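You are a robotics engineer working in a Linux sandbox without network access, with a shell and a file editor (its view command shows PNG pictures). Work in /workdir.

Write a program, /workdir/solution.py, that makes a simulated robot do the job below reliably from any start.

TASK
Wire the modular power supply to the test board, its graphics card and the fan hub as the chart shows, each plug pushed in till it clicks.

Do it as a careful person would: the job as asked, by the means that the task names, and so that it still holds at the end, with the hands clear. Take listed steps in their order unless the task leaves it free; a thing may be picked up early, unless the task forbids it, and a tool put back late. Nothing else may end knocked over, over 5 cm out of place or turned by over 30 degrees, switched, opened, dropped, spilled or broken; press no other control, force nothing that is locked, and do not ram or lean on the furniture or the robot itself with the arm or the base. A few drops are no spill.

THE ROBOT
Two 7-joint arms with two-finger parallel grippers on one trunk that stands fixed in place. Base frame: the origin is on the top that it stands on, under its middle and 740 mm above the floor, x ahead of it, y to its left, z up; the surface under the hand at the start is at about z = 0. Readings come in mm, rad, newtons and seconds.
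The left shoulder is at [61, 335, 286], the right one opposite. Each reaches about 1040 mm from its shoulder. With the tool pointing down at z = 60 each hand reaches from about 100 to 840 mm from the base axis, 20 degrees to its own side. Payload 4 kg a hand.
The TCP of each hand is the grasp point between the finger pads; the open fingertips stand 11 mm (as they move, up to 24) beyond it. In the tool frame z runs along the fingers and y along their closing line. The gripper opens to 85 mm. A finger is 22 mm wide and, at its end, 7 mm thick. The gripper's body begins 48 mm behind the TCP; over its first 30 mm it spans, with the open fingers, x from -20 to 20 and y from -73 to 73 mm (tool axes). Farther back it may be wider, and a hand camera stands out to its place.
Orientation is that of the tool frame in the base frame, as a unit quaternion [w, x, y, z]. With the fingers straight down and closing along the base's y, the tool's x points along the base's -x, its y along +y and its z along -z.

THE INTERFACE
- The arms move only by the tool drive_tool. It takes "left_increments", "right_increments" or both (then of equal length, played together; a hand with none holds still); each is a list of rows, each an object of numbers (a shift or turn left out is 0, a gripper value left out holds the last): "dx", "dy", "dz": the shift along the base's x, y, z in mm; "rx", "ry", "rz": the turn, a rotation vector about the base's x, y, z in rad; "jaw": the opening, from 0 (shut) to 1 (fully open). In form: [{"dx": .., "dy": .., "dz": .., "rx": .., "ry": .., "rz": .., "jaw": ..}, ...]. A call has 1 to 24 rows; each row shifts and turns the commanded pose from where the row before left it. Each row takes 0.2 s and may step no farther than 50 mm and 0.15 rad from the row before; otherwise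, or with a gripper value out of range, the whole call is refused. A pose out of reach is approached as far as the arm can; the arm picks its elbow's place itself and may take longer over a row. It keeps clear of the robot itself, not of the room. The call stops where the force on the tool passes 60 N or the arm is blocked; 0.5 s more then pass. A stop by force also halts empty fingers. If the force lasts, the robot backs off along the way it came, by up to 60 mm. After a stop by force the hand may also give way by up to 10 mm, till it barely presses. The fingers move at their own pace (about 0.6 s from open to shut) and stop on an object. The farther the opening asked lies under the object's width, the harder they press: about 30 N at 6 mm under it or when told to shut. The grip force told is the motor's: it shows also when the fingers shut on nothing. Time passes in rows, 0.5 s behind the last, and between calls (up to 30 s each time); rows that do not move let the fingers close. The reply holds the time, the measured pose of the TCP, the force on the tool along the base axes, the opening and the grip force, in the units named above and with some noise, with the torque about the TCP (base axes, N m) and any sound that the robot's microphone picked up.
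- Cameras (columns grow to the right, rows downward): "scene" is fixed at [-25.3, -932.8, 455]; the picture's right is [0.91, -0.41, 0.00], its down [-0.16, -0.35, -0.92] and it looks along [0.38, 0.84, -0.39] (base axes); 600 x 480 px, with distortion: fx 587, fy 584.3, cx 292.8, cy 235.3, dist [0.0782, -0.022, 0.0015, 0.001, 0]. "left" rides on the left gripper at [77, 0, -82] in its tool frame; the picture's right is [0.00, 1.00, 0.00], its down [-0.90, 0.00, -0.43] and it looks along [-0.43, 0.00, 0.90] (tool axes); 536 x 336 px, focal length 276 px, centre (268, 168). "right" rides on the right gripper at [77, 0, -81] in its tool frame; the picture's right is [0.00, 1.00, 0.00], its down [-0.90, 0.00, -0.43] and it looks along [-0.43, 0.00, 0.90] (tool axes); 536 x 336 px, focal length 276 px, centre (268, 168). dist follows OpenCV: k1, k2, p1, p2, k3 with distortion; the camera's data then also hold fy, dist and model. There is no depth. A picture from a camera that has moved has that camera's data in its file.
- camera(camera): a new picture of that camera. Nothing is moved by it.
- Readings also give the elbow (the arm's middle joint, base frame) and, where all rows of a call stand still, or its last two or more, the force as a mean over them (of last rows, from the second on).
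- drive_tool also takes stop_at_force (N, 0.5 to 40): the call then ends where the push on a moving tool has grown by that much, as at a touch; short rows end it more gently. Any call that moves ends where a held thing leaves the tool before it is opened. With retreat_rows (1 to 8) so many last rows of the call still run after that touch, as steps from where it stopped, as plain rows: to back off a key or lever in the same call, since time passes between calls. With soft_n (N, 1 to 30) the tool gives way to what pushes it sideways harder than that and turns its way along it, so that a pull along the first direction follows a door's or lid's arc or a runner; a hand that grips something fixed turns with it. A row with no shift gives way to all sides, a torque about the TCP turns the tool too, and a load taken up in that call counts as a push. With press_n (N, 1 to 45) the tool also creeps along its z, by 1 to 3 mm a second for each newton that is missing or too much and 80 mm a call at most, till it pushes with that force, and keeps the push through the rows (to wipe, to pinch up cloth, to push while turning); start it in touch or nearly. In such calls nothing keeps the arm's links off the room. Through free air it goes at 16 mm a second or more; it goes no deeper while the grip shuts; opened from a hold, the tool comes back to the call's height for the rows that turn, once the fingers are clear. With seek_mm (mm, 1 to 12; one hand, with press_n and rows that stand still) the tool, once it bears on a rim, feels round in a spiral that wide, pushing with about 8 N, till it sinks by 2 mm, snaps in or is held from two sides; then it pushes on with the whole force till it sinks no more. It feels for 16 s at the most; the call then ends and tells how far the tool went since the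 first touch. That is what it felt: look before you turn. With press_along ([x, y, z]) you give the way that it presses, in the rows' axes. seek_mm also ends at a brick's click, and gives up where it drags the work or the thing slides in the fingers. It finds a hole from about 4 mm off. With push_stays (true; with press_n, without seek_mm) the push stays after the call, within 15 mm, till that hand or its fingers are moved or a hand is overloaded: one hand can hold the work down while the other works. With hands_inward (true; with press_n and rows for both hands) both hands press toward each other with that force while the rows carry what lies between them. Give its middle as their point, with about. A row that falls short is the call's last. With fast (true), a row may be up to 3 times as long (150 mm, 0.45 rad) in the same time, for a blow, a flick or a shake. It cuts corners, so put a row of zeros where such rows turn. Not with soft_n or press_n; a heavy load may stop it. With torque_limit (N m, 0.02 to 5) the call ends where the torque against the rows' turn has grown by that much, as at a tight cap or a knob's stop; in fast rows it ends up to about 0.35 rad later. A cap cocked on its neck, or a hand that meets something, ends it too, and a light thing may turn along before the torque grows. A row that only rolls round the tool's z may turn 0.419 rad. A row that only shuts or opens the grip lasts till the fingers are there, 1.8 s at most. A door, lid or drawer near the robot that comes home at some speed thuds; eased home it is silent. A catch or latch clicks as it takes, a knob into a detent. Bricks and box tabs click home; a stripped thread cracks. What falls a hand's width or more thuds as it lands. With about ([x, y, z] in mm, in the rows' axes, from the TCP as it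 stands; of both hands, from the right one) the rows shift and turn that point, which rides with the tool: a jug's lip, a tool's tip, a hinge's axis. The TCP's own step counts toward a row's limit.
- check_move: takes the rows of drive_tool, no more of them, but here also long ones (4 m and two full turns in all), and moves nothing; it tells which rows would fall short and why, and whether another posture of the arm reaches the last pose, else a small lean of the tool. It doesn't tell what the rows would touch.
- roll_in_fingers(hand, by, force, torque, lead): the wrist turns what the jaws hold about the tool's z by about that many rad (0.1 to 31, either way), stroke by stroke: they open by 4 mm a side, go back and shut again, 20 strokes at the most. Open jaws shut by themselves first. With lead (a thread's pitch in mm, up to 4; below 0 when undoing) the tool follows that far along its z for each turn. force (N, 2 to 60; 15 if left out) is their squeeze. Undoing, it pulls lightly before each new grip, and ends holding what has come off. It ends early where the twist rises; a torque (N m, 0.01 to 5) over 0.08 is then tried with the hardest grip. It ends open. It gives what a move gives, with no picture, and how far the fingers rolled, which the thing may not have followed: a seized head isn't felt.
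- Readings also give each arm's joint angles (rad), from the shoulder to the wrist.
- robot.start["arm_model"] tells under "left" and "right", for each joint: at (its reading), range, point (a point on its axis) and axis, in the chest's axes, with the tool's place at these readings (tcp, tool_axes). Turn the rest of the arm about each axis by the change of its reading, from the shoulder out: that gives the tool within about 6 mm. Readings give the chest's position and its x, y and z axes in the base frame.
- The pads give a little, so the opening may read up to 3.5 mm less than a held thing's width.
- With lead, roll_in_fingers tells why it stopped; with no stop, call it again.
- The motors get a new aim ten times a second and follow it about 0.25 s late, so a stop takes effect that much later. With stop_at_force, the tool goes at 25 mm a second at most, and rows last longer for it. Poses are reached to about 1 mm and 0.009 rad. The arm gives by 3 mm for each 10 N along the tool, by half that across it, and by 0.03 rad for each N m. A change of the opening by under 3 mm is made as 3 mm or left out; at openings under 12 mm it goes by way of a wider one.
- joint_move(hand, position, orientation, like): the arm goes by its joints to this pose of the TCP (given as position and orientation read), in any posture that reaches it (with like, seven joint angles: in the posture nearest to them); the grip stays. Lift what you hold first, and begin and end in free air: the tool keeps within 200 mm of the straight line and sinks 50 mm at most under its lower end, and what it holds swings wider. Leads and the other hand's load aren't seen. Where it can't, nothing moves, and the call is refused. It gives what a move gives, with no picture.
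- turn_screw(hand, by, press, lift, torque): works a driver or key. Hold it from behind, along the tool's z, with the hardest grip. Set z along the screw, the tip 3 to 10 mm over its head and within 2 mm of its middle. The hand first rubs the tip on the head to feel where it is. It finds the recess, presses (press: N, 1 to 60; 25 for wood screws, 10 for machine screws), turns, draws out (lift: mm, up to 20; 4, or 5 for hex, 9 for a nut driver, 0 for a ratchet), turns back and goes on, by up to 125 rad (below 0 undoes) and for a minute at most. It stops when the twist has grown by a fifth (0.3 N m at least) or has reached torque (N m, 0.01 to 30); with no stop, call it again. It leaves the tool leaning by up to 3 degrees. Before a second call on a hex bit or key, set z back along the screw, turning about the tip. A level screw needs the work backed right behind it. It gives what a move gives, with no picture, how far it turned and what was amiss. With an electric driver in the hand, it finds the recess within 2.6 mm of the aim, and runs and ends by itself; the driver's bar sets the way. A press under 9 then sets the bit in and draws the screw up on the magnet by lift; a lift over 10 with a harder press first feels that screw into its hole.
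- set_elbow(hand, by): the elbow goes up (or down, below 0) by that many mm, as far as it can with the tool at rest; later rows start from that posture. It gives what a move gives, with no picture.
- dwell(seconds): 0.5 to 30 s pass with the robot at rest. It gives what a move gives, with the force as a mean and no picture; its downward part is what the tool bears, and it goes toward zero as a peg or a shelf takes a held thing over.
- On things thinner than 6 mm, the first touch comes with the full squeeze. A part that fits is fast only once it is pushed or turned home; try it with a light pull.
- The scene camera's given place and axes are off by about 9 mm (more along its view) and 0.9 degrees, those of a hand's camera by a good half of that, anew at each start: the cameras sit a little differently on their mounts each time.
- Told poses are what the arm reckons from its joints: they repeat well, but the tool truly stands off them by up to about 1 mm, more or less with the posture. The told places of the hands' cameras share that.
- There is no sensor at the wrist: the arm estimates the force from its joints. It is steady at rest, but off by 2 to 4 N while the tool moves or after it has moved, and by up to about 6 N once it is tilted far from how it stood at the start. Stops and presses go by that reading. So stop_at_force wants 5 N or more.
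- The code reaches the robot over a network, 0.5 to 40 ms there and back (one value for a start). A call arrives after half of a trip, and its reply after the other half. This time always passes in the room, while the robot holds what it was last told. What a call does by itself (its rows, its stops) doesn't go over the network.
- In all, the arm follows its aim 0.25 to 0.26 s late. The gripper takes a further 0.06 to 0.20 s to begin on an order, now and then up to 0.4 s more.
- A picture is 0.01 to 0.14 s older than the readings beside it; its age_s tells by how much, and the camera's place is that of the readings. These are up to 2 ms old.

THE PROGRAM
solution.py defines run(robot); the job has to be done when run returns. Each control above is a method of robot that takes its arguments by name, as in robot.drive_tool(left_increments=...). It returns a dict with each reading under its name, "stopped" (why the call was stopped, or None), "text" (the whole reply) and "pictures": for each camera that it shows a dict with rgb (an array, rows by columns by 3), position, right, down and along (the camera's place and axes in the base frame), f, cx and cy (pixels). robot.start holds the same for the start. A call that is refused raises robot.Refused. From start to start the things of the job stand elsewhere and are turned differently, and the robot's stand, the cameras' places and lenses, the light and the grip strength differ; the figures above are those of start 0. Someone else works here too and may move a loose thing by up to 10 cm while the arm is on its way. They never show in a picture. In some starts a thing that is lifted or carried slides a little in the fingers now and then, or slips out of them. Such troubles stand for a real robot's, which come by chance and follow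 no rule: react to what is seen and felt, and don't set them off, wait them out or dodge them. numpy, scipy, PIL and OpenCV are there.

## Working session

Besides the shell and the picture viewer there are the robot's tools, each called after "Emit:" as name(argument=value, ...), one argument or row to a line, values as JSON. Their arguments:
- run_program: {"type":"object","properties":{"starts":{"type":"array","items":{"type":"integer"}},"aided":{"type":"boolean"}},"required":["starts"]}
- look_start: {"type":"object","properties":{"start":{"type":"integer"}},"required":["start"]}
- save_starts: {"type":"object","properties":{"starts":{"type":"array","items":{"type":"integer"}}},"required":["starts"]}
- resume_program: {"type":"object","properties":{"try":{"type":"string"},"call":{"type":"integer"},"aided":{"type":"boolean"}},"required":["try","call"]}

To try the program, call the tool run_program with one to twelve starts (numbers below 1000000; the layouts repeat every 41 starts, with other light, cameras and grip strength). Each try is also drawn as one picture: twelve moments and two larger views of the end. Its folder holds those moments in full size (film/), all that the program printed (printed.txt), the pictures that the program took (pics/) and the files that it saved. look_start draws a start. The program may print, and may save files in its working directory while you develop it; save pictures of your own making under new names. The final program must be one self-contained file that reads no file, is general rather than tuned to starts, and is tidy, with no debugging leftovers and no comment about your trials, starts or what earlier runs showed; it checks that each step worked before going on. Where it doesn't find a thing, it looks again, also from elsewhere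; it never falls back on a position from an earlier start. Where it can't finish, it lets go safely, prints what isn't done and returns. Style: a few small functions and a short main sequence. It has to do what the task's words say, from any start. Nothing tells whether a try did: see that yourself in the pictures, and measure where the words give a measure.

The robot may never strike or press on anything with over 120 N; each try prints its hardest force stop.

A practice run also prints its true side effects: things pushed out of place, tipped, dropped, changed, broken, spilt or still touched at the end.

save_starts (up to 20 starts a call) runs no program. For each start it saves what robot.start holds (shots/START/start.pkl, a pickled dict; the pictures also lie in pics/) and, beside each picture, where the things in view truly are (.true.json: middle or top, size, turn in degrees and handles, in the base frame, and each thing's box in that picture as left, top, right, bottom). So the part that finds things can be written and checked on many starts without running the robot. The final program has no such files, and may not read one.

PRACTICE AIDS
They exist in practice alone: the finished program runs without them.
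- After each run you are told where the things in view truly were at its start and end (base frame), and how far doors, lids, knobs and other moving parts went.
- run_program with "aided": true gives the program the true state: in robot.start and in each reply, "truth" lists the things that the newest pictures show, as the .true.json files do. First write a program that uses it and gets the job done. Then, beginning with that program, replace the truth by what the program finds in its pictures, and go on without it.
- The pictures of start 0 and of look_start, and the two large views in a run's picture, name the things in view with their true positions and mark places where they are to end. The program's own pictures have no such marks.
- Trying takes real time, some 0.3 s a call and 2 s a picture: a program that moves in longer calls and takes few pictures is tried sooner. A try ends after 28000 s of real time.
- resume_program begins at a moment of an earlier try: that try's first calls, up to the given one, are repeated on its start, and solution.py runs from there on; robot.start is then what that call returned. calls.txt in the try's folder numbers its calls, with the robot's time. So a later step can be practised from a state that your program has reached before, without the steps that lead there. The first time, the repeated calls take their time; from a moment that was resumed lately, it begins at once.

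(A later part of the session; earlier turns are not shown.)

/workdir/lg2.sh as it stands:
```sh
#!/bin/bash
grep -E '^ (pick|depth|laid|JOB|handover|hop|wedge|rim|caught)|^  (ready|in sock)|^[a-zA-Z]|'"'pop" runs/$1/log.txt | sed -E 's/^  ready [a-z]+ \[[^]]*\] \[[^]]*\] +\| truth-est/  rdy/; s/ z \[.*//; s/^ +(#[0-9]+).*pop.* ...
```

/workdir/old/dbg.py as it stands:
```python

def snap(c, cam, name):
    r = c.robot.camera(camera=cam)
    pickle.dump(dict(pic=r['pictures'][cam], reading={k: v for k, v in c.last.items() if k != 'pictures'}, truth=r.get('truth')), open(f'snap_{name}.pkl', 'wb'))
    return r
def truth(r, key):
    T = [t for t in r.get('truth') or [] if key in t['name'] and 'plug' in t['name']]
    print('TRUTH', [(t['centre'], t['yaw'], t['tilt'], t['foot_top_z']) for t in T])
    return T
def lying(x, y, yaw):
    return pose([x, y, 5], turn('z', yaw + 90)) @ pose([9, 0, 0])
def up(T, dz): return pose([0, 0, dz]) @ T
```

View /workdir/v/a.png

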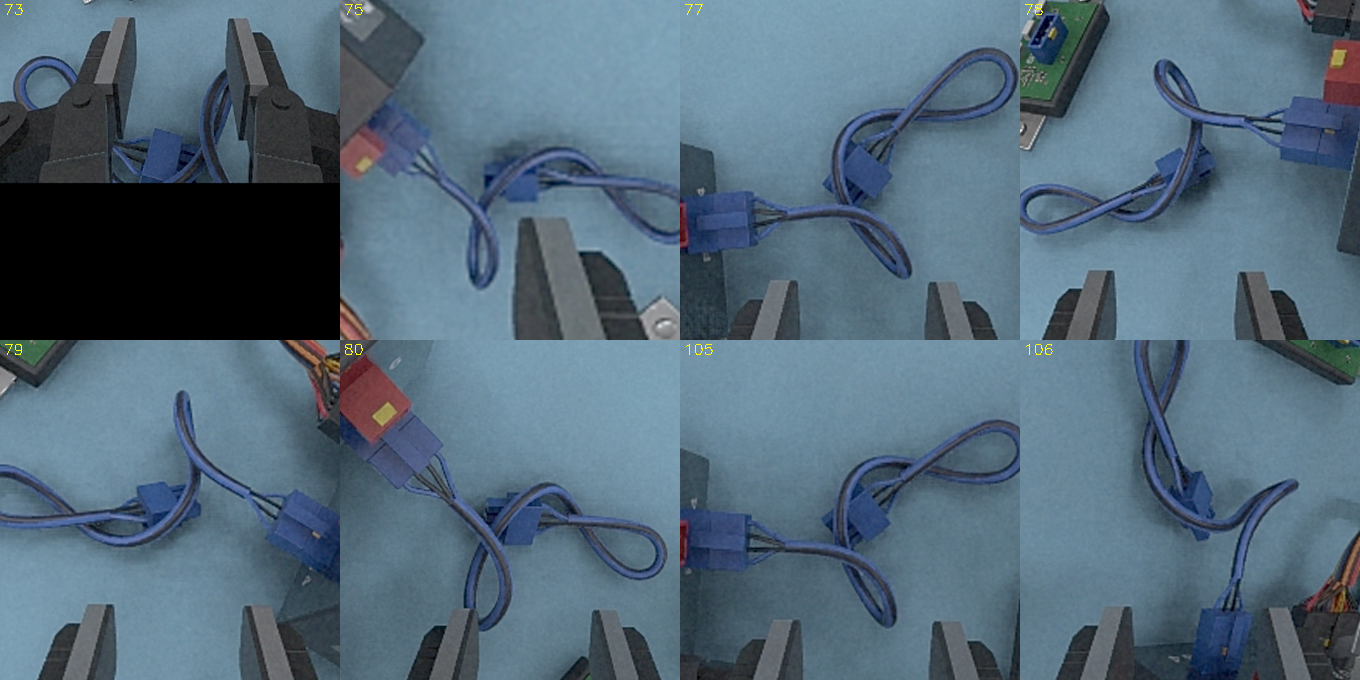

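```bash
cd /workdir && for r in 144 132 135; do echo == $r; grep -B9 "no free way" runs/040_start$r/log.txt | sed -E "s/\{'head pan[^}]*\}//; s/ T \[[^]]*\]//; s/ +/ /g; s/, /,/g" | cut -c1-190 | tail -7; done; for r in $(ls runs | grep -E '^(040|032|025)'); do ./lg2.sh $r | grep caught | sed -E "s/.*\|rdy/rdy/; s/^/${r:9} /" | cut -c1-150; done
```

```text
== 144
 #85 jm l 178.0 [-132.2,-26.2,1044.7] e 0.9 q [-1.9,-1.0,0.3,1.2,-1.4,-0.4,-1.6] dq 0.03 F [0.5,0.8,-1.5] w 66.4 
 #86 REFUSED joint_move it found no way there; nothing moved
 #87 dr l 179.0 [-134.8,-31.6,1035.5] F [0.0,1.2,-0.7] w 66.4 0.0 {'stop_at_force': 18} 
 #88 REFUSED joint_move it found no way there; nothing moved
 #89 dr l 180.3 [-134.8,-31.4,1035.6] F [-0.1,0.9,-0.7] w 66.4 0.0 {'stop_at_force': 18} 
 #90 jm l 187.4 [-146.7,-128.3,846.9] e 0.5 q [-2.4,-0.5,2.0,1.5,-2.0,1.3,-2.4] dq 1.74 F [0.3,0.2,-0.3] w 66.4 
black plug,power supply: no free way for the left arm
== 132
 #70 jm r 146.8 [543.5,-720.7,473.2] e 0.7 q [1.5,-0.2,1.9,1.8,-2.1,-0.4,-1.3] dq 0.13 F [1.8,-2.7,-0.9] w 85.3 
 #71 jm r 149.3 [544.5,-721.6,624.5] e 0.3 q [1.1,0.0,2.0,1.7,-1.6,0.3,-1.5] dq 0.13 F [0.1,-2.1,-1.4] w 85.3 
 #72 jm r 151.6 [529.2,-668.6,605.8] e 0.6 q [1.0,0.2,2.1,1.7,-1.3,0.8,-1.4] dq 0.13 F [0.0,-1.7,-0.4] w 85.3 
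 #73 jm r 153.6 [430.1,-642.5,476.3] e 0.4 q [0.7,0.3,2.1,1.6,-0.9,1.2,-1.5] dq 0.13 F [1.9,-0.2,-1.5] w 85.3 
 #74 jm r 155.7 [250.6,-579.7,399.9] e 0.7 q [0.4,0.5,2.0,1.6,-0.4,1.7,-1.6] dq 0.08 F [1.5,-1.0,0.3] w 85.3 
 #75 dr l 156.8 [249.8,400.2,400.0] F [0.4,0.0,1.7] w 66.2 0.1 
black plug,power supply: no free way for the left arm
== 135
 #763 jm l 1455.7 [154.7,414.1,439.1] e 0.2 q [-2.0,-0.8,-0.3,1.8,-0.2,1.8,-1.8] dq 0.01 F [2.0,-2.5,0.0] w 35.7 
 #764 jm l 1458.0 [33.0,333.4,398.1] e 0.4 q [-2.2,-0.9,0.3,2.0,-0.0,1.8,-1.6] dq 0.01 F [0.3,-1.8,0.6] w 35.7 
 #765 REFUSED joint_move it found no way there; nothing moved
 #766 dr l 1461.1 [46.5,306.6,371.6] F [-2.1,-2.6,0.3] w 35.7 0.1 {'stop_at_force': 18} 
 #767 REFUSED joint_move it found no way there; nothing moved
 #768 dr l 1462.2 [46.4,306.6,371.7] F [-2.0,-2.5,0.3] w 35.7 0.1 {'stop_at_force': 18} 
red plug,power supply: no free way for the left arm
41 rdy [-0.8 0.4 -0.4] y1 t2 |rim -4.7~8.5~4.4 |d0.0 F |caught 4.0 |wedge [10. 23.1] 0 |XX blu-f plug did not click
44 rdy [-0.4 -0.2 -0. ] y0 t88 |rim -0.1~2.8 |d9.2 F |caught 0.4 |wedge [-4.3 -1.2] 1 |ok blu-p
44 rdy [0.1 0.5 -0.1] y0 t92 |rim -0.4~3.2 |d7.9 F |caught 0.5 |wedge [-1.3 3.3] 1 |ok whi-p
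44 rdy [-0. 0.7 2.9] y-1 t134 |rim -1.2~0.6~0.5~0.8~9.2~3.2 |d6.2 F |caught 1.1 |wedge [1.5 9.9] 1 |ok red-p
50 rdy [6.1 -2.4 -6. ] y0 t90 |rim -6.3~3.5 |d1.6 F |caught 0.2 |wedge [-0.9 7.8] 1 |ok bla-p
53 rdy [0.6 -0.3 0. ] y1 t91 |rim -11.0 |XX red-p plug did not find the socket |laid 245 -375
58 rdy [-1.8 -0.6 -0.3] y0 t3 |rim 0.9~4.9 |d10.1 T |ok blu-f
58 rdy [0.1 -0.5 1.4] y-1 t92 |rim -1.0~4.1 |d6.7 F |caught 0.4 |wedge [1.5 1.5] 1 |ok whi-p
61 rdy [-0.2 -0.6 -0. ] y180 t1 |rim -5.1~10.1~4.8 |d3.1 F |caught 3.0 |wedge [12.1 23.2] 0 |XX red-t plug did not click
78 rdy [0.3 -0.3 -0.4] y-88 t2 |rim 0.4~2.3 |d8.4 F |caught 0.9 |wedge [12. 27.3] 0 |XX bla-t plug did not click
78 rdy [-1.4 -3.7 4. ] y269 t11 |rim 2.0~0.0~0.1~0.0~0.4~0.4~0.1~0.4~0.4~0.5~0.4~0.3~10.2~0.7 |XX bla-t plug did not find the socket |laid 298 -280
84 rdy [-0.5 0.7 0.1] y-1 t89 |rim -2.1~3.2 |d3.0 F |caught 0.5 |wedge [-4.1 2.5] 1 |ok whi-p
87 rdy [4.1 -0.6 2.3] y0 t14 |rim -2.9 |rim -4.0~0.5~2.0 |d8.1 F |caught 0.9 |wedge [12.7 23.7] 0 |XX whi-t plug did not click
87 rdy [-2.6 -0.7 0.1] y0 t2 |rim -13.9 |rim -2.6~3.4 |d1.7 F |caught 1.1 |wedge [8.6 11.8] 0 |XX whi-t plug did not click
87 rdy [0.4 -0.7 5.8] y1 t2 |rim -0.7~2.9 |d4.2 F |caught 0.9 |wedge [11.9 26.9] 0 |XX whi-t plug did not click
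87 rdy [1.1 -1.3 3.6] y-1 t5 |rim 0.1~2.7 |d7.3 F |caught 1.2 |wedge [10.3 15.9] 0 |XX whi-t plug did not click
95 rdy [1. -0.8 -0.3] y0 t94 |rim -0.6~2.5 |d7.0 F |caught 0.6 |wedge [-1.5 2.6] 1 |ok whi-p
98 rdy [1.8 -0. 2.5] y-90 t2 |rim -0.2~0.0~0.2~3.8 |d6.6 F |caught 0.3 |wedge [6.8 19.1] 0 |XX bla-t plug did not click
98 rdy [1.7 0. 3. ] y0 t2 |rim -0.4~0.9~0.6~0.8~0.2~0.8~3.3 |d6.1 F |caught 1.0 |wedge [4.3 24.2] 0 |XX blu-f plug did not click
98 rdy [-6.1 0.1 4.2] y179 t10 |rim 3.7 |rim 5.2~0.4~0.5~4.0 |d11.9 F |caught 0.5 |wedge [5. 7.6] 1 |ok red-t
135 rdy [-0.2 -1.4 2.5] y0 t89 |rim 0.0~4.3 |d11.8 F |caught 0.5 |wedge [-1.6 3.9] 1 |ok whi-p
144 rdy [-0.9 -0.1 0.1] y1 t90 |rim 0.2~3.4 |d7.6 F |caught 0.5 |wedge [-2.7 -2.7] 1 |ok blu-p |abort |Not done: the blue plug is not in the fan hub. 
148 rdy [-0.1 0.9 0. ] y0 t103 |rim -0.0~2.6 |d9.5 F |caught 0.8 |wedge [-1.6 4.8] 1 |ok whi-p
151 rdy [-3.9 -7.3 1.3] y-2 t2 |rim -0.5~0.3~-0.0~0.3~0.2~0.5~1.9~-0.3~0.4~0.2~2.8 |d3.3 F |caught 0.7 |wedge [-6.2 -2.6] 1 |ok blu-f
160 rdy [1.3 0.8 -0.7] y-2 t85 |rim 1.1~0.4~3.7 |d6.7 F |caught 0.5 |wedge [4.1 19.1] 1 |ok red-p
162 rdy [-1. 1.4 1. ] y2 t88 |rim 0.6~1.5~1.7~0.3~1.9~0.5~0.7~1.2~2.2~1.9~1.3~1.3~3.2 |d5.1 F |caught 0.8 |wedge [12.8 22.5] 0 |XX whi-p plug did not 
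```

```bash
cd /workdir; ls; wc -l p*.py dbg.py solution.py; cat b.sh; ls runs | tail -30
```

```text
at.sh
b.sh
bak
base.py
cal012.pkl
cal1.py
cal10r.npy
cal2.py
chk.py
dbg.py
ds49.pkl
ds68.pkl
e1.py
e2.py
e3.py
e4.py
e5.py
e_close.py
e_survey.py
ed.py
f.sh
fix012.pkl
g2.py
geo.py
lay.py
layout.pkl
lg.sh
lg2.sh
lib.py
mk.sh
mkr.py
mkx.py
mky.py
mont.py
motion.py
ms.py
o1.txt
o2.txt
o40.txt
o43.txt
old
old1
old2
old3
ov.py
p1_head.py
p2_arm.py
p3_vision.py
p4_things.py
p5_cell.py
p6_plugs.py
p7_plan.py
p8_act.py
pics
r50.pkl
runs
seg.sh
shots
sift.pkl
solution.py
start0
sub.py
t1.py
t10.py
t11.py
t12.py
t13.py
t14.py
t15.py
t16.py
t17.py
t18.py
t19.py
t2.py
t20.py
t21.py
t22.py
t23.py
t24.py
t25.py
t26.py
t27.py
t28.py
t29.py
t3.py
t30.py
t31.py
t32.py
t33.py
t34.py
t35.py
t36.py
t37.py
t38.py
t39.py
t4.py
t40.py
t41.py
t42.py
t43.py
t44.py
t45.py
t46.py
t47.py
t48.py
t49.py
t5.py
t50.py
t51.py
t52.py
t53.py
t54.py
t55.py
t56.py
t57.py
t58.py
t59.py
t6.py
t60.py
t61.py
t62.py
t63.py
t64.py
t65.py
t66.py
t67.py
t68.py
t69.py
t7.py
t70.py
t71.py
t72.py
t79.py
t8.py
t80.py
t81.py
t82.py
t83.py
t84.py
t85.py
t86.py
t87.py
t9.py
t_col.py
v
v1.py
x1.py
x2.py
x3.py
xr.py
y0.py
y1.py
    82 p1_head.py
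   278 p2_arm.py
   190 p3_vision.py
    75 p4_things.py
   118 p5_cell.py
   118 p6_plugs.py
   279 p7_plan.py
   368 p8_act.py
    80 dbg.py
  1588 solution.py
  3176 total
./mk.sh p1_head.py p2_arm.py p3_vision.py p4_things.py p5_cell.py p6_plugs.py p7_plan.py p8_act.py "$@" dbg.py
033_start76
033_start83
034_start83
035_start76
036_start76
037_start76
038_start142
038_start145
038_start146
038_start147
038_start149
038_start151
038_start152
038_start153
038_start154
038_start155
038_start156
038_start157
039_start157
040_start128
040_start132
040_start135
040_start144
040_start146
040_start148
040_start151
040_start159
040_start160
040_start162
041_start135
```

```bash
cd /workdir; cat p1_head.py p2_arm.py
```

```text
"""Wires the modular power supply to the test board, its graphics card and the fan hub.

Lengths are in mm. A plug's frame has x along its nose, z towards its latch and its origin on the front of its body.
A socket's frame is that of the plug seated in it.
"""
import itertools
from contextlib import suppress
from types import SimpleNamespace as Record

import cv2
import numpy as np
from numpy.linalg import inv, norm
from scipy.optimize import least_squares
from scipy.spatial.transform import Rotation as Rot

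random = np.random.default_rng(0)


class Trouble(Exception):
    """A step did not work out."""


# ---------------------------------------------------------------- geometry

def turn(axes, *degrees):
    angles = np.stack(np.broadcast_arrays(*degrees), -1)
    return Rot.from_euler(axes, angles.reshape(-1, len(axes)), degrees=True).as_matrix().reshape(*angles.shape[:-1], 3, 3)


def pose(place=(0, 0, 0), axes=np.eye(3)):
    place, axes = np.asarray(place, float), np.asarray(axes)
    T = np.zeros(np.broadcast_shapes(place.shape[:-1], axes.shape[:-2]) + (4, 4))
    T[..., :3, :3], T[..., :3, 3], T[..., 3, 3] = axes, place, 1
    return T


def apply(T, points):
    """Points (n, 3) carried by one pose or by a stack of poses."""
    points = np.asarray(points, float)
    return points @ np.swapaxes(T[..., :3, :3], -1, -2) + (T[..., :3, 3] if points.ndim == 1 else T[..., None, :3, 3])


def unit(v):
    return v / (norm(v, axis=-1, keepdims=True) + 1e-9)


def raised(T, by):
    return pose([0, 0, by]) @ T


def change(A, B):
    """Shift and rotation vector from pose A to pose B."""
    return B[:3, 3] - A[:3, 3], Rot.from_matrix(B[:3, :3] @ A[:3, :3].T).as_rotvec()


def between(*poses):
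    """Poses in short steps from the first pose (left out) through the others."""
    path = []
    for A, B in zip(poses, poses[1:]):
        move, spin = change(A, B)
        n = int(max(1, np.ceil(norm(move) / 130), np.ceil(norm(spin) / 0.6)))
        path += [pose(A[:3, 3] + move * k / n, Rot.from_rotvec(spin * k / n).as_matrix() @ A[:3, :3]) for k in range(1, n + 1)]
    return path


def box_gap(points, low, high):
    """Signed distance from points to a box."""
    out = np.maximum(low - points, points - high)
    return norm(np.maximum(out, 0), axis=-1) + np.minimum(out.max(-1), 0)


def angle(A, B):
    """The angles between the axes of poses, in rad."""
    return np.arccos(np.clip(((A[..., :3, :3] * B[..., :3, :3]).sum((-1, -2)) - 1) / 2, -1, 1))


def ahead(by):
    return pose([by, 0, 0])


def back(by):
    return pose([0, 0, -by])


# ---------------------------------------------------------------- arms

LIMITS = np.array([[-2.9, 2.9], [-2.19, 2.19], [-2.9, 2.9], [0.04, 2.53], [-3.05, 3.05], [-2.04, 2.04], [-3.05, 3.05]])
UPPER, FORE, HAND = 421.0, 314.5, 309.5
HAND_BALLS = np.array([[0, 0, -70, 25], [0, 48, -66, 20], [0, -48, -66, 20], [0, 32, -34, 17], [0, -32, -34, 17], [0, 0, -110, 40],
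                       [0, 0, -160, 46], [0, 0, -230, 46], [0, 0, -310, 55], [83, 0, -94, 20], [55, 25, -160, 22], [55, -25, -160, 22]], float)
RADII = np.r_[55, 55, 68, 88, 50, 45, HAND_BALLS[:, 3]]
BLOCKED = 100
OVER_LEADS = 190


def tip(width):
    """How far the fingertips stand beyond the TCP at an opening."""
    return 11.1 + 0.93 * (np.sqrt(57.15 ** 2 - (width / 2 - 4.8) ** 2) - 43)


def crowding(gaps, wanted):
    """A cost for gaps that are smaller than wanted, and a far higher one for overlaps."""
    return 6 * np.clip(1 - gaps / wanted, 0, 1) ** 2 + BLOCKED * (gaps < 0) * (1 - gaps / 20)


def behind(wrists):
    return np.maximum(60 - wrists[..., 0], 0) / 8


class Arm:
    def __init__(self, cell, name):
        self.cell, self.name = cell, name
        self.side = 1 if name == 'left' else -1
        self.shoulder = np.array([60., 330 * self.side, 286])
        self.signs = np.array([-self.side, 1, self.side, 1, self.side, 1, self.side])
        self.lens, self.tint, self.rest = inv(self.tool) @ told(cell.last['pictures'][name]), np.zeros(2), self.joints
        self.grip = None

    def read(self, what):
        return np.array(self.cell.last[f'{self.name}_{what}'], float)

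    @property
    def tool(self):
        return pose(self.read('position'), Rot.from_quat(np.roll(self.read('orientation'), -1)).as_matrix())

    @property
    def joints(self):
        return self.read('joint angles')

    @property
    def width(self):
        return float(self.read('width'))

    @property
    def fingers(self):
        return [(0, side * (self.width / 2 + 4), tip(self.width) - z) for side in (-1, 1) for z in (8, 30)]

    @property
    def force(self):
        return self.read('contact_force')

    @property
    def plug(self):
        return self.tool @ inv(self.grip.pose)

    @property
    def other(self):
        return self.cell.right if self.side > 0 else self.cell.left

    def forward(self, q):
        """Tool poses and the middles of the balls that stand for the arm, at joint angles (n, 7)."""
        q = np.atleast_2d(q) * self.signs
        upper = Rot.from_euler('ZYZ', q[:, :3]).as_matrix()
        fore = upper @ Rot.from_euler('Y', q[:, 3:4]).as_matrix()
        hand = fore @ Rot.from_euler('ZYZ', q[:, 4:]).as_matrix() * [-1, -1, 1]
        elbow = self.shoulder + UPPER * upper[:, :, 2]
        T = pose(elbow + FORE * fore[:, :, 2] + HAND * hand[:, :, 2], hand)
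        links = [self.shoulder + k * UPPER * upper[:, :, 2] for k in (0.3, 0.55, 0.8, 1)] + [elbow + k * FORE * fore[:, :, 2] for k in (0.3, 0.65)]
        return T, np.concatenate([np.stack(links, 1), apply(T, HAND_BALLS[:, :3])], 1)

    def postures(self, T):
        """Joint angles that put the tool at T, for many places of the elbow; stretched out where T is too far."""
        wrist = apply(T, [0, 0, -HAND])
        way, reach = unit(wrist - self.shoulder), np.clip(norm(wrist - self.shoulder), 150, UPPER + FORE - 0.01)
        near = (UPPER ** 2 - FORE ** 2 + reach ** 2) / (2 * reach)
        up, swing = unit([0, 0, 1.] - way * way[2]), np.radians(np.arange(-80, 81, 8))[:, None]
        elbow = near * way + np.sqrt(max(UPPER ** 2 - near ** 2, 1)) * (np.cos(swing) * up + np.sin(swing) * np.cross(way, up))
        upper, fore = unit(elbow), unit(reach * way - elbow)
        hinge = unit(np.cross(upper, fore))
        first = Rot.from_matrix(np.stack([np.cross(hinge, upper), hinge, upper], -1)).as_euler('ZYZ')
        last = Rot.from_matrix(np.stack([np.cross(hinge, fore), hinge, fore], 1) @ T[:3, :3] * [-1, -1, 1]).as_euler('ZYZ')
        bend = np.arccos(np.clip((upper * fore).sum(1), -1, 1))
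        both = lambda angles: (angles, angles * [1, -1, 1] + [np.pi, 0, np.pi])
        q = np.vstack([np.c_[a, bend, b] for a in both(first) for b in both(last)]) * self.signs
        return (q + np.pi) % (2 * np.pi) - np.pi

    def from_pedestal(self, points):
        return box_gap(points, self.shoulder - [20, 20, 286], self.shoulder + 20) - 45

    def room(self, points, others=None):
        """The distance from points to the things around and to the other arm (at joint angles `others`)."""
        (tool,), (balls,) = self.other.forward(self.other.joints if others is None else others)
        gaps = norm(points[..., None, :] - np.r_[balls, apply(tool, self.other.fingers)], axis=-1) - np.r_[RADII, [12] * 4]
        return np.min([self.cell.clearance(points), gaps.min(-1), self.other.from_pedestal(points)], 0)

    def cost(self, q, others=None):
        """How badly postures near the joints' limits and whatever the arm could touch."""
        balls = self.forward(q)[1]
        room = np.minimum(q - LIMITS[:, 0], LIMITS[:, 1] - q)
        cost = crowding(room - 0.06, 0.25).sum(1) + BLOCKED * (q[:, 3] < 0.3) + (707 - balls[:, 3, 2]) / 400 + behind(balls[:, 14])
        gaps = self.room(balls, others)
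        gaps[:, 5:] = np.minimum(gaps[:, 5:], self.from_pedestal(balls[:, 5:]) - 20)
        return cost + crowding(gaps - RADII, np.where(RADII > 44, 60, 20)).sum(1)

    def stretch(self, wrists):
        """A cost for places of the wrist that are too near the shoulder, too far from it or behind it."""
        return crowding(230 - np.abs(norm(wrists - self.shoulder, axis=-1) - 490), 60) + behind(wrists)

    def roughly(self, poses):
        """A quick stand-in for the cost of many tool poses that leaves the arm's postures out."""
        balls = apply(poses, HAND_BALLS[:, :3])
        way = balls[:, 8] - self.shoulder
        gaps = np.min([self.cell.clearance(balls), self.from_pedestal(balls) - 20, self.other.from_pedestal(balls)], 0)
        return (self.stretch(balls[:, 8]) + crowding(gaps - HAND_BALLS[:, 3], 20).sum(1)
                + 4 * np.clip(-(unit(unit(way) - [0, 0, 1.5]) * poses[:, :3, 2]).sum(1), 0, 1))

    def plan(self, path, start=None, others=(None,)):
        """The cheapest chain of postures along tool poses, running on from the joint angles `start` if given.

        `others` tells where the other arm stands at each pose; its last entry holds for the remaining ones."""
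        last, total, trail = (self.joints if start is None else start)[None], np.zeros(1), []
        for k, T in enumerate(path):
            q = self.postures(T)
            jump = np.abs(q[:, None] - last[None])
            swerve = jump[..., 1] * np.maximum(jump[..., 0], jump[..., 2]) + jump[..., 4] * jump[..., 5]
            rough = 20 * swerve ** 2 + BLOCKED * ((jump.max(2) > 1.3) | (swerve > 0.45))
            through = total + 0.3 * (jump ** 2).sum(2) + rough * (start is not None or k > 0)
            trail.append((q, through.argmin(1)))
            cost = self.cost(q, others[min(k, len(others) - 1)])
            total, last = through.min(1) + np.where(cost < BLOCKED, cost / np.sqrt(len(path)), cost), q
        k, chain = total.argmin(), []
        for q, back in reversed(trail):
            chain.insert(0, q[k])
            k = back[k]
        return total.min(), chain

    def move_joints(self, T, q):
        """Goes to a pose and posture close by, or else straight towards the pose. Tells whether the tool got there."""
        try:
            reply = self.cell.call('joint_move', hand=self.name, position=T[:3, 3].tolist(), like=q.tolist(),
                                   orientation=np.roll(Rot.from_matrix(T[:3, :3]).as_quat(), 1).tolist())
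        except Trouble:
            reply = self.shift(between(self.tool, T)[0], force=18)
        if reply['stopped']:
            raise Trouble(f'the {self.name} arm was stopped: {reply["stopped"]}')
        return norm(change(self.tool, T)[0]) < 20

    def follow(self, *goals, then=()):
        """Carries a plug along straight lines through the tool poses `goals`, in postures from which the poses `then` can follow."""
        path = between(self.tool, *goals)
        for k, T in enumerate(path):
            before, (cost, chain) = (self.tool, self.joints), self.plan(path[k:] + list(then), self.joints)
            if cost >= BLOCKED or not self.move_joints(T, chain[0]):
                raise Trouble(f'no free way for the {self.name} arm')
            if norm(self.force) > 18:
                self.move_joints(*before)
                raise Trouble('the lead is caught')

    def above(self, q):
        """A posture near q with the hand drawn back and its fingers lifted over the leads."""
        (T,), _ = self.forward(q)
        lift = OVER_LEADS - apply(T, [0, 0, 24.])[2]
        T = raised(T @ back(lift / 3), 0.75 * lift)
        wrist = apply(T, [0, 0, -HAND]) - self.shoulder
        near = self.postures(pose(unit(wrist) * min(0, 700 - norm(wrist))) @ T)
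        return q if lift < 30 else near[np.argmin(norm(near - q, axis=1) + self.cost(near) / 20)]

    def way_to(self, q, detour):
        """Postures in short steps along a free way for the empty hand to the posture q. The search begins with a random detour of that size."""
        def costs(postures):
            tools = self.forward(postures)[0]
            tips, astray = self.room(apply(tools, self.fingers)).min(1), np.maximum(tools[:, 2, 3] - 600, 0) + np.maximum(50 - tools[:, 0, 3], 0)
            return self.cost(postures) + 20 * np.clip(1 - tips / 110, 0, 2) ** 2 + BLOCKED * (tips < 16) + astray / 25
        way = np.array([self.joints, *np.linspace(self.above(self.joints), self.above(q), 3) + detour * random.normal(size=(3, 7)), q])
        ends, share = costs(way[[0, -1]]).max(), np.linspace(0, 1, 12)[1:, None, None]
        for tries, doubt in enumerate((0, 0.2, 0.4, 0.3, 0.15, 0.8, 0.5, 0.3, 0.2, 1.2, 0.8, 0.5, 0.3, 0.2, 0.1)):
            n = 50 if doubt else 1
            ways = way + random.normal(size=(n, 5, 7)) * np.linspace(0, doubt, n)[:, None, None] * [[0], [0.6], [1], [0.6], [0]]
            legs = np.diff(ways, axis=1)
            along = costs((ways[:, None, :-1] + legs[:, None] * share).reshape(-1, 7)).reshape(n, -1)
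            best = np.argmin(along.mean(1) + along.max(1) / 4 + 2 * norm(legs, axis=2).sum(1))
            way = ways[best]
            if along[best].max() < ends + 3 + 3 * tries:
                return [step for a, b in itertools.pairwise(way) for step in np.linspace(a, b, int(np.abs(b - a).max() / 0.8) + 2)[1:]]
        raise Trouble(f'no free way for the {self.name} arm')

    def reach(self, goal, q):
        """Brings the empty hand to a goal and posture. Where the arm does not go as planned, the way is planned anew."""
        for detour in (0, 0, 0.15, 0.3, 0.45):
            for step in self.way_to(q, detour):
                if min(np.abs(step - end).max() for end in (self.joints, q)) > 0.12:
                    if not self.move_joints(self.forward(step)[0][0], step) or np.abs(step - self.joints).max() > 0.45:
                        break
            else:
                if self.move_joints(goal, q):
                    return
        raise Trouble(f'the {self.name} arm did not get there')

    def safest(self, *goals):
        """The goal at which the arm stays clearest of things if it picks its posture itself. The earlier ones are preferred."""
        postures = np.array([min(self.postures(T), key=lambda q: norm(q - self.joints)) for T in goals])
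        return goals[np.argmin(self.cost(postures) + np.linspace(0, 10, len(goals)))]

    def withdraw(self):
        """Draws the open hand back and up from among the leads, never sideways, giving way to any lead that catches on it."""
        self.shift(self.safest(self.tool @ back(60), raised(self.tool @ back(35), 30), self.tool @ back(25)), force=12)
        for _ in range(6):
            lift = OVER_LEADS - apply(self.tool, [0, 0, 24.])[2]
            if lift < 30:
                break
            goals = [T @ pose(axes=turn('y', lean)) for lean in (0, -15, 15, -30, 30, -45, 45) for T in (raised(self.tool @ back(lift / 3), 0.75 * lift), raised(self.tool, lift))]
            if self.shift(self.safest(*goals), force=12)['stopped']:
                self.shift(pose(30 * unit(self.force * [1, 1, 0.3] + random.normal(size=3))) @ self.tool, force=12)

    def retire(self):
        """Brings the empty hand to its waiting place."""
        for _ in range(3):
            with suppress(Trouble):
                if np.abs(self.joints - self.rest).max() > 0.25:
                    self.reach(self.forward(self.rest)[0][0], self.rest)
                return
        raise Trouble(f'the {self.name} arm did not get out of the way')

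    def drive(self, rows, **options):
        return self.cell.call('drive_tool', **{self.name + '_increments': rows}, **options)

    def jog(self, move, n, **options):
        self.drive([dict(zip(('dx', 'dy', 'dz'), (move / n).tolist()))] * n, **options)

    def shift(self, goal, step=25., force=20):
        """A short straight move that ends early if it meets that force."""
        move, spin = change(self.tool, goal)
        n = int(np.clip(np.ceil(max(norm(move) / step, norm(spin) / 0.1)), 1, 24))
        return self.drive([dict(zip(('dx', 'dy', 'dz', 'rx', 'ry', 'rz'), (np.r_[move, spin] / n).tolist()))] * n, stop_at_force=force)

    def ease(self, goal):
        """Moves gently to a goal close by. Tells whether the tool got there."""
        for force in (8, 14):
            if not self.shift(goal, 3, force)['stopped']:
                break
        return norm(change(self.tool, goal)[0]) < 3

    def jaws(self, width):
        self.drive([{'jaw': float(np.clip(width / 85, 0, 1))}])
        return self.width

    def see(self):
        picture = self.cell.robot.camera(camera=self.name)['pictures'][self.name]
        return View(picture, self.tool @ self.lens, self.tint, self.cell.known())

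    def look(self, points, distance, way, unlike=()):
        """Takes a picture of one or more points from about that distance and direction, and from elsewhere than the views `unlike`."""
        n, way, points = 1500, unit(np.array(way, float)), np.atleast_2d(points)
        target = points.mean(0)
        ways = unit(way + random.normal(size=(n, 3)) * np.linspace(0, 0.7, n)[:, None])
        eyes = target + ways * distance * random.uniform(1, 1.4, (n, 1))
        right = unit(np.cross(random.normal(size=(n, 3)), ways))
        poses = pose(eyes, np.stack([right, np.cross(right, ways), -ways], -1) @ turn('x', -6)) @ inv(self.lens)
        costs = 10 * norm(ways - way, axis=1) + 10 * norm(eyes - target, axis=1) / distance + norm(poses - self.tool, axis=1)[:, :2].sum(1)
        costs += BLOCKED * (self.room(apply(poses, self.fingers)).min(1) < 45)
        costs += 30 * np.mean([self.cell.hidden(point, eyes, self.other) for point in points], 0)
        for view in unlike:
            costs += 20 * np.clip(1 - norm(ways - unit(view.camera[:3, 3] - target), axis=1) / 0.7, 0, 1)
        options = [(costs[k], poses[k], *self.plan([poses[k]])) for k in np.argsort(costs + self.roughly(poses))[:50]]
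        for cost, T, effort, (q,) in sorted(options, key=lambda option: option[0] + option[2])[:4]:
            if cost + effort < BLOCKED:
                with suppress(Trouble):
                    self.reach(T, q)
                    return self.see()
        raise Trouble(f'the {self.name} hand cannot look there')
```

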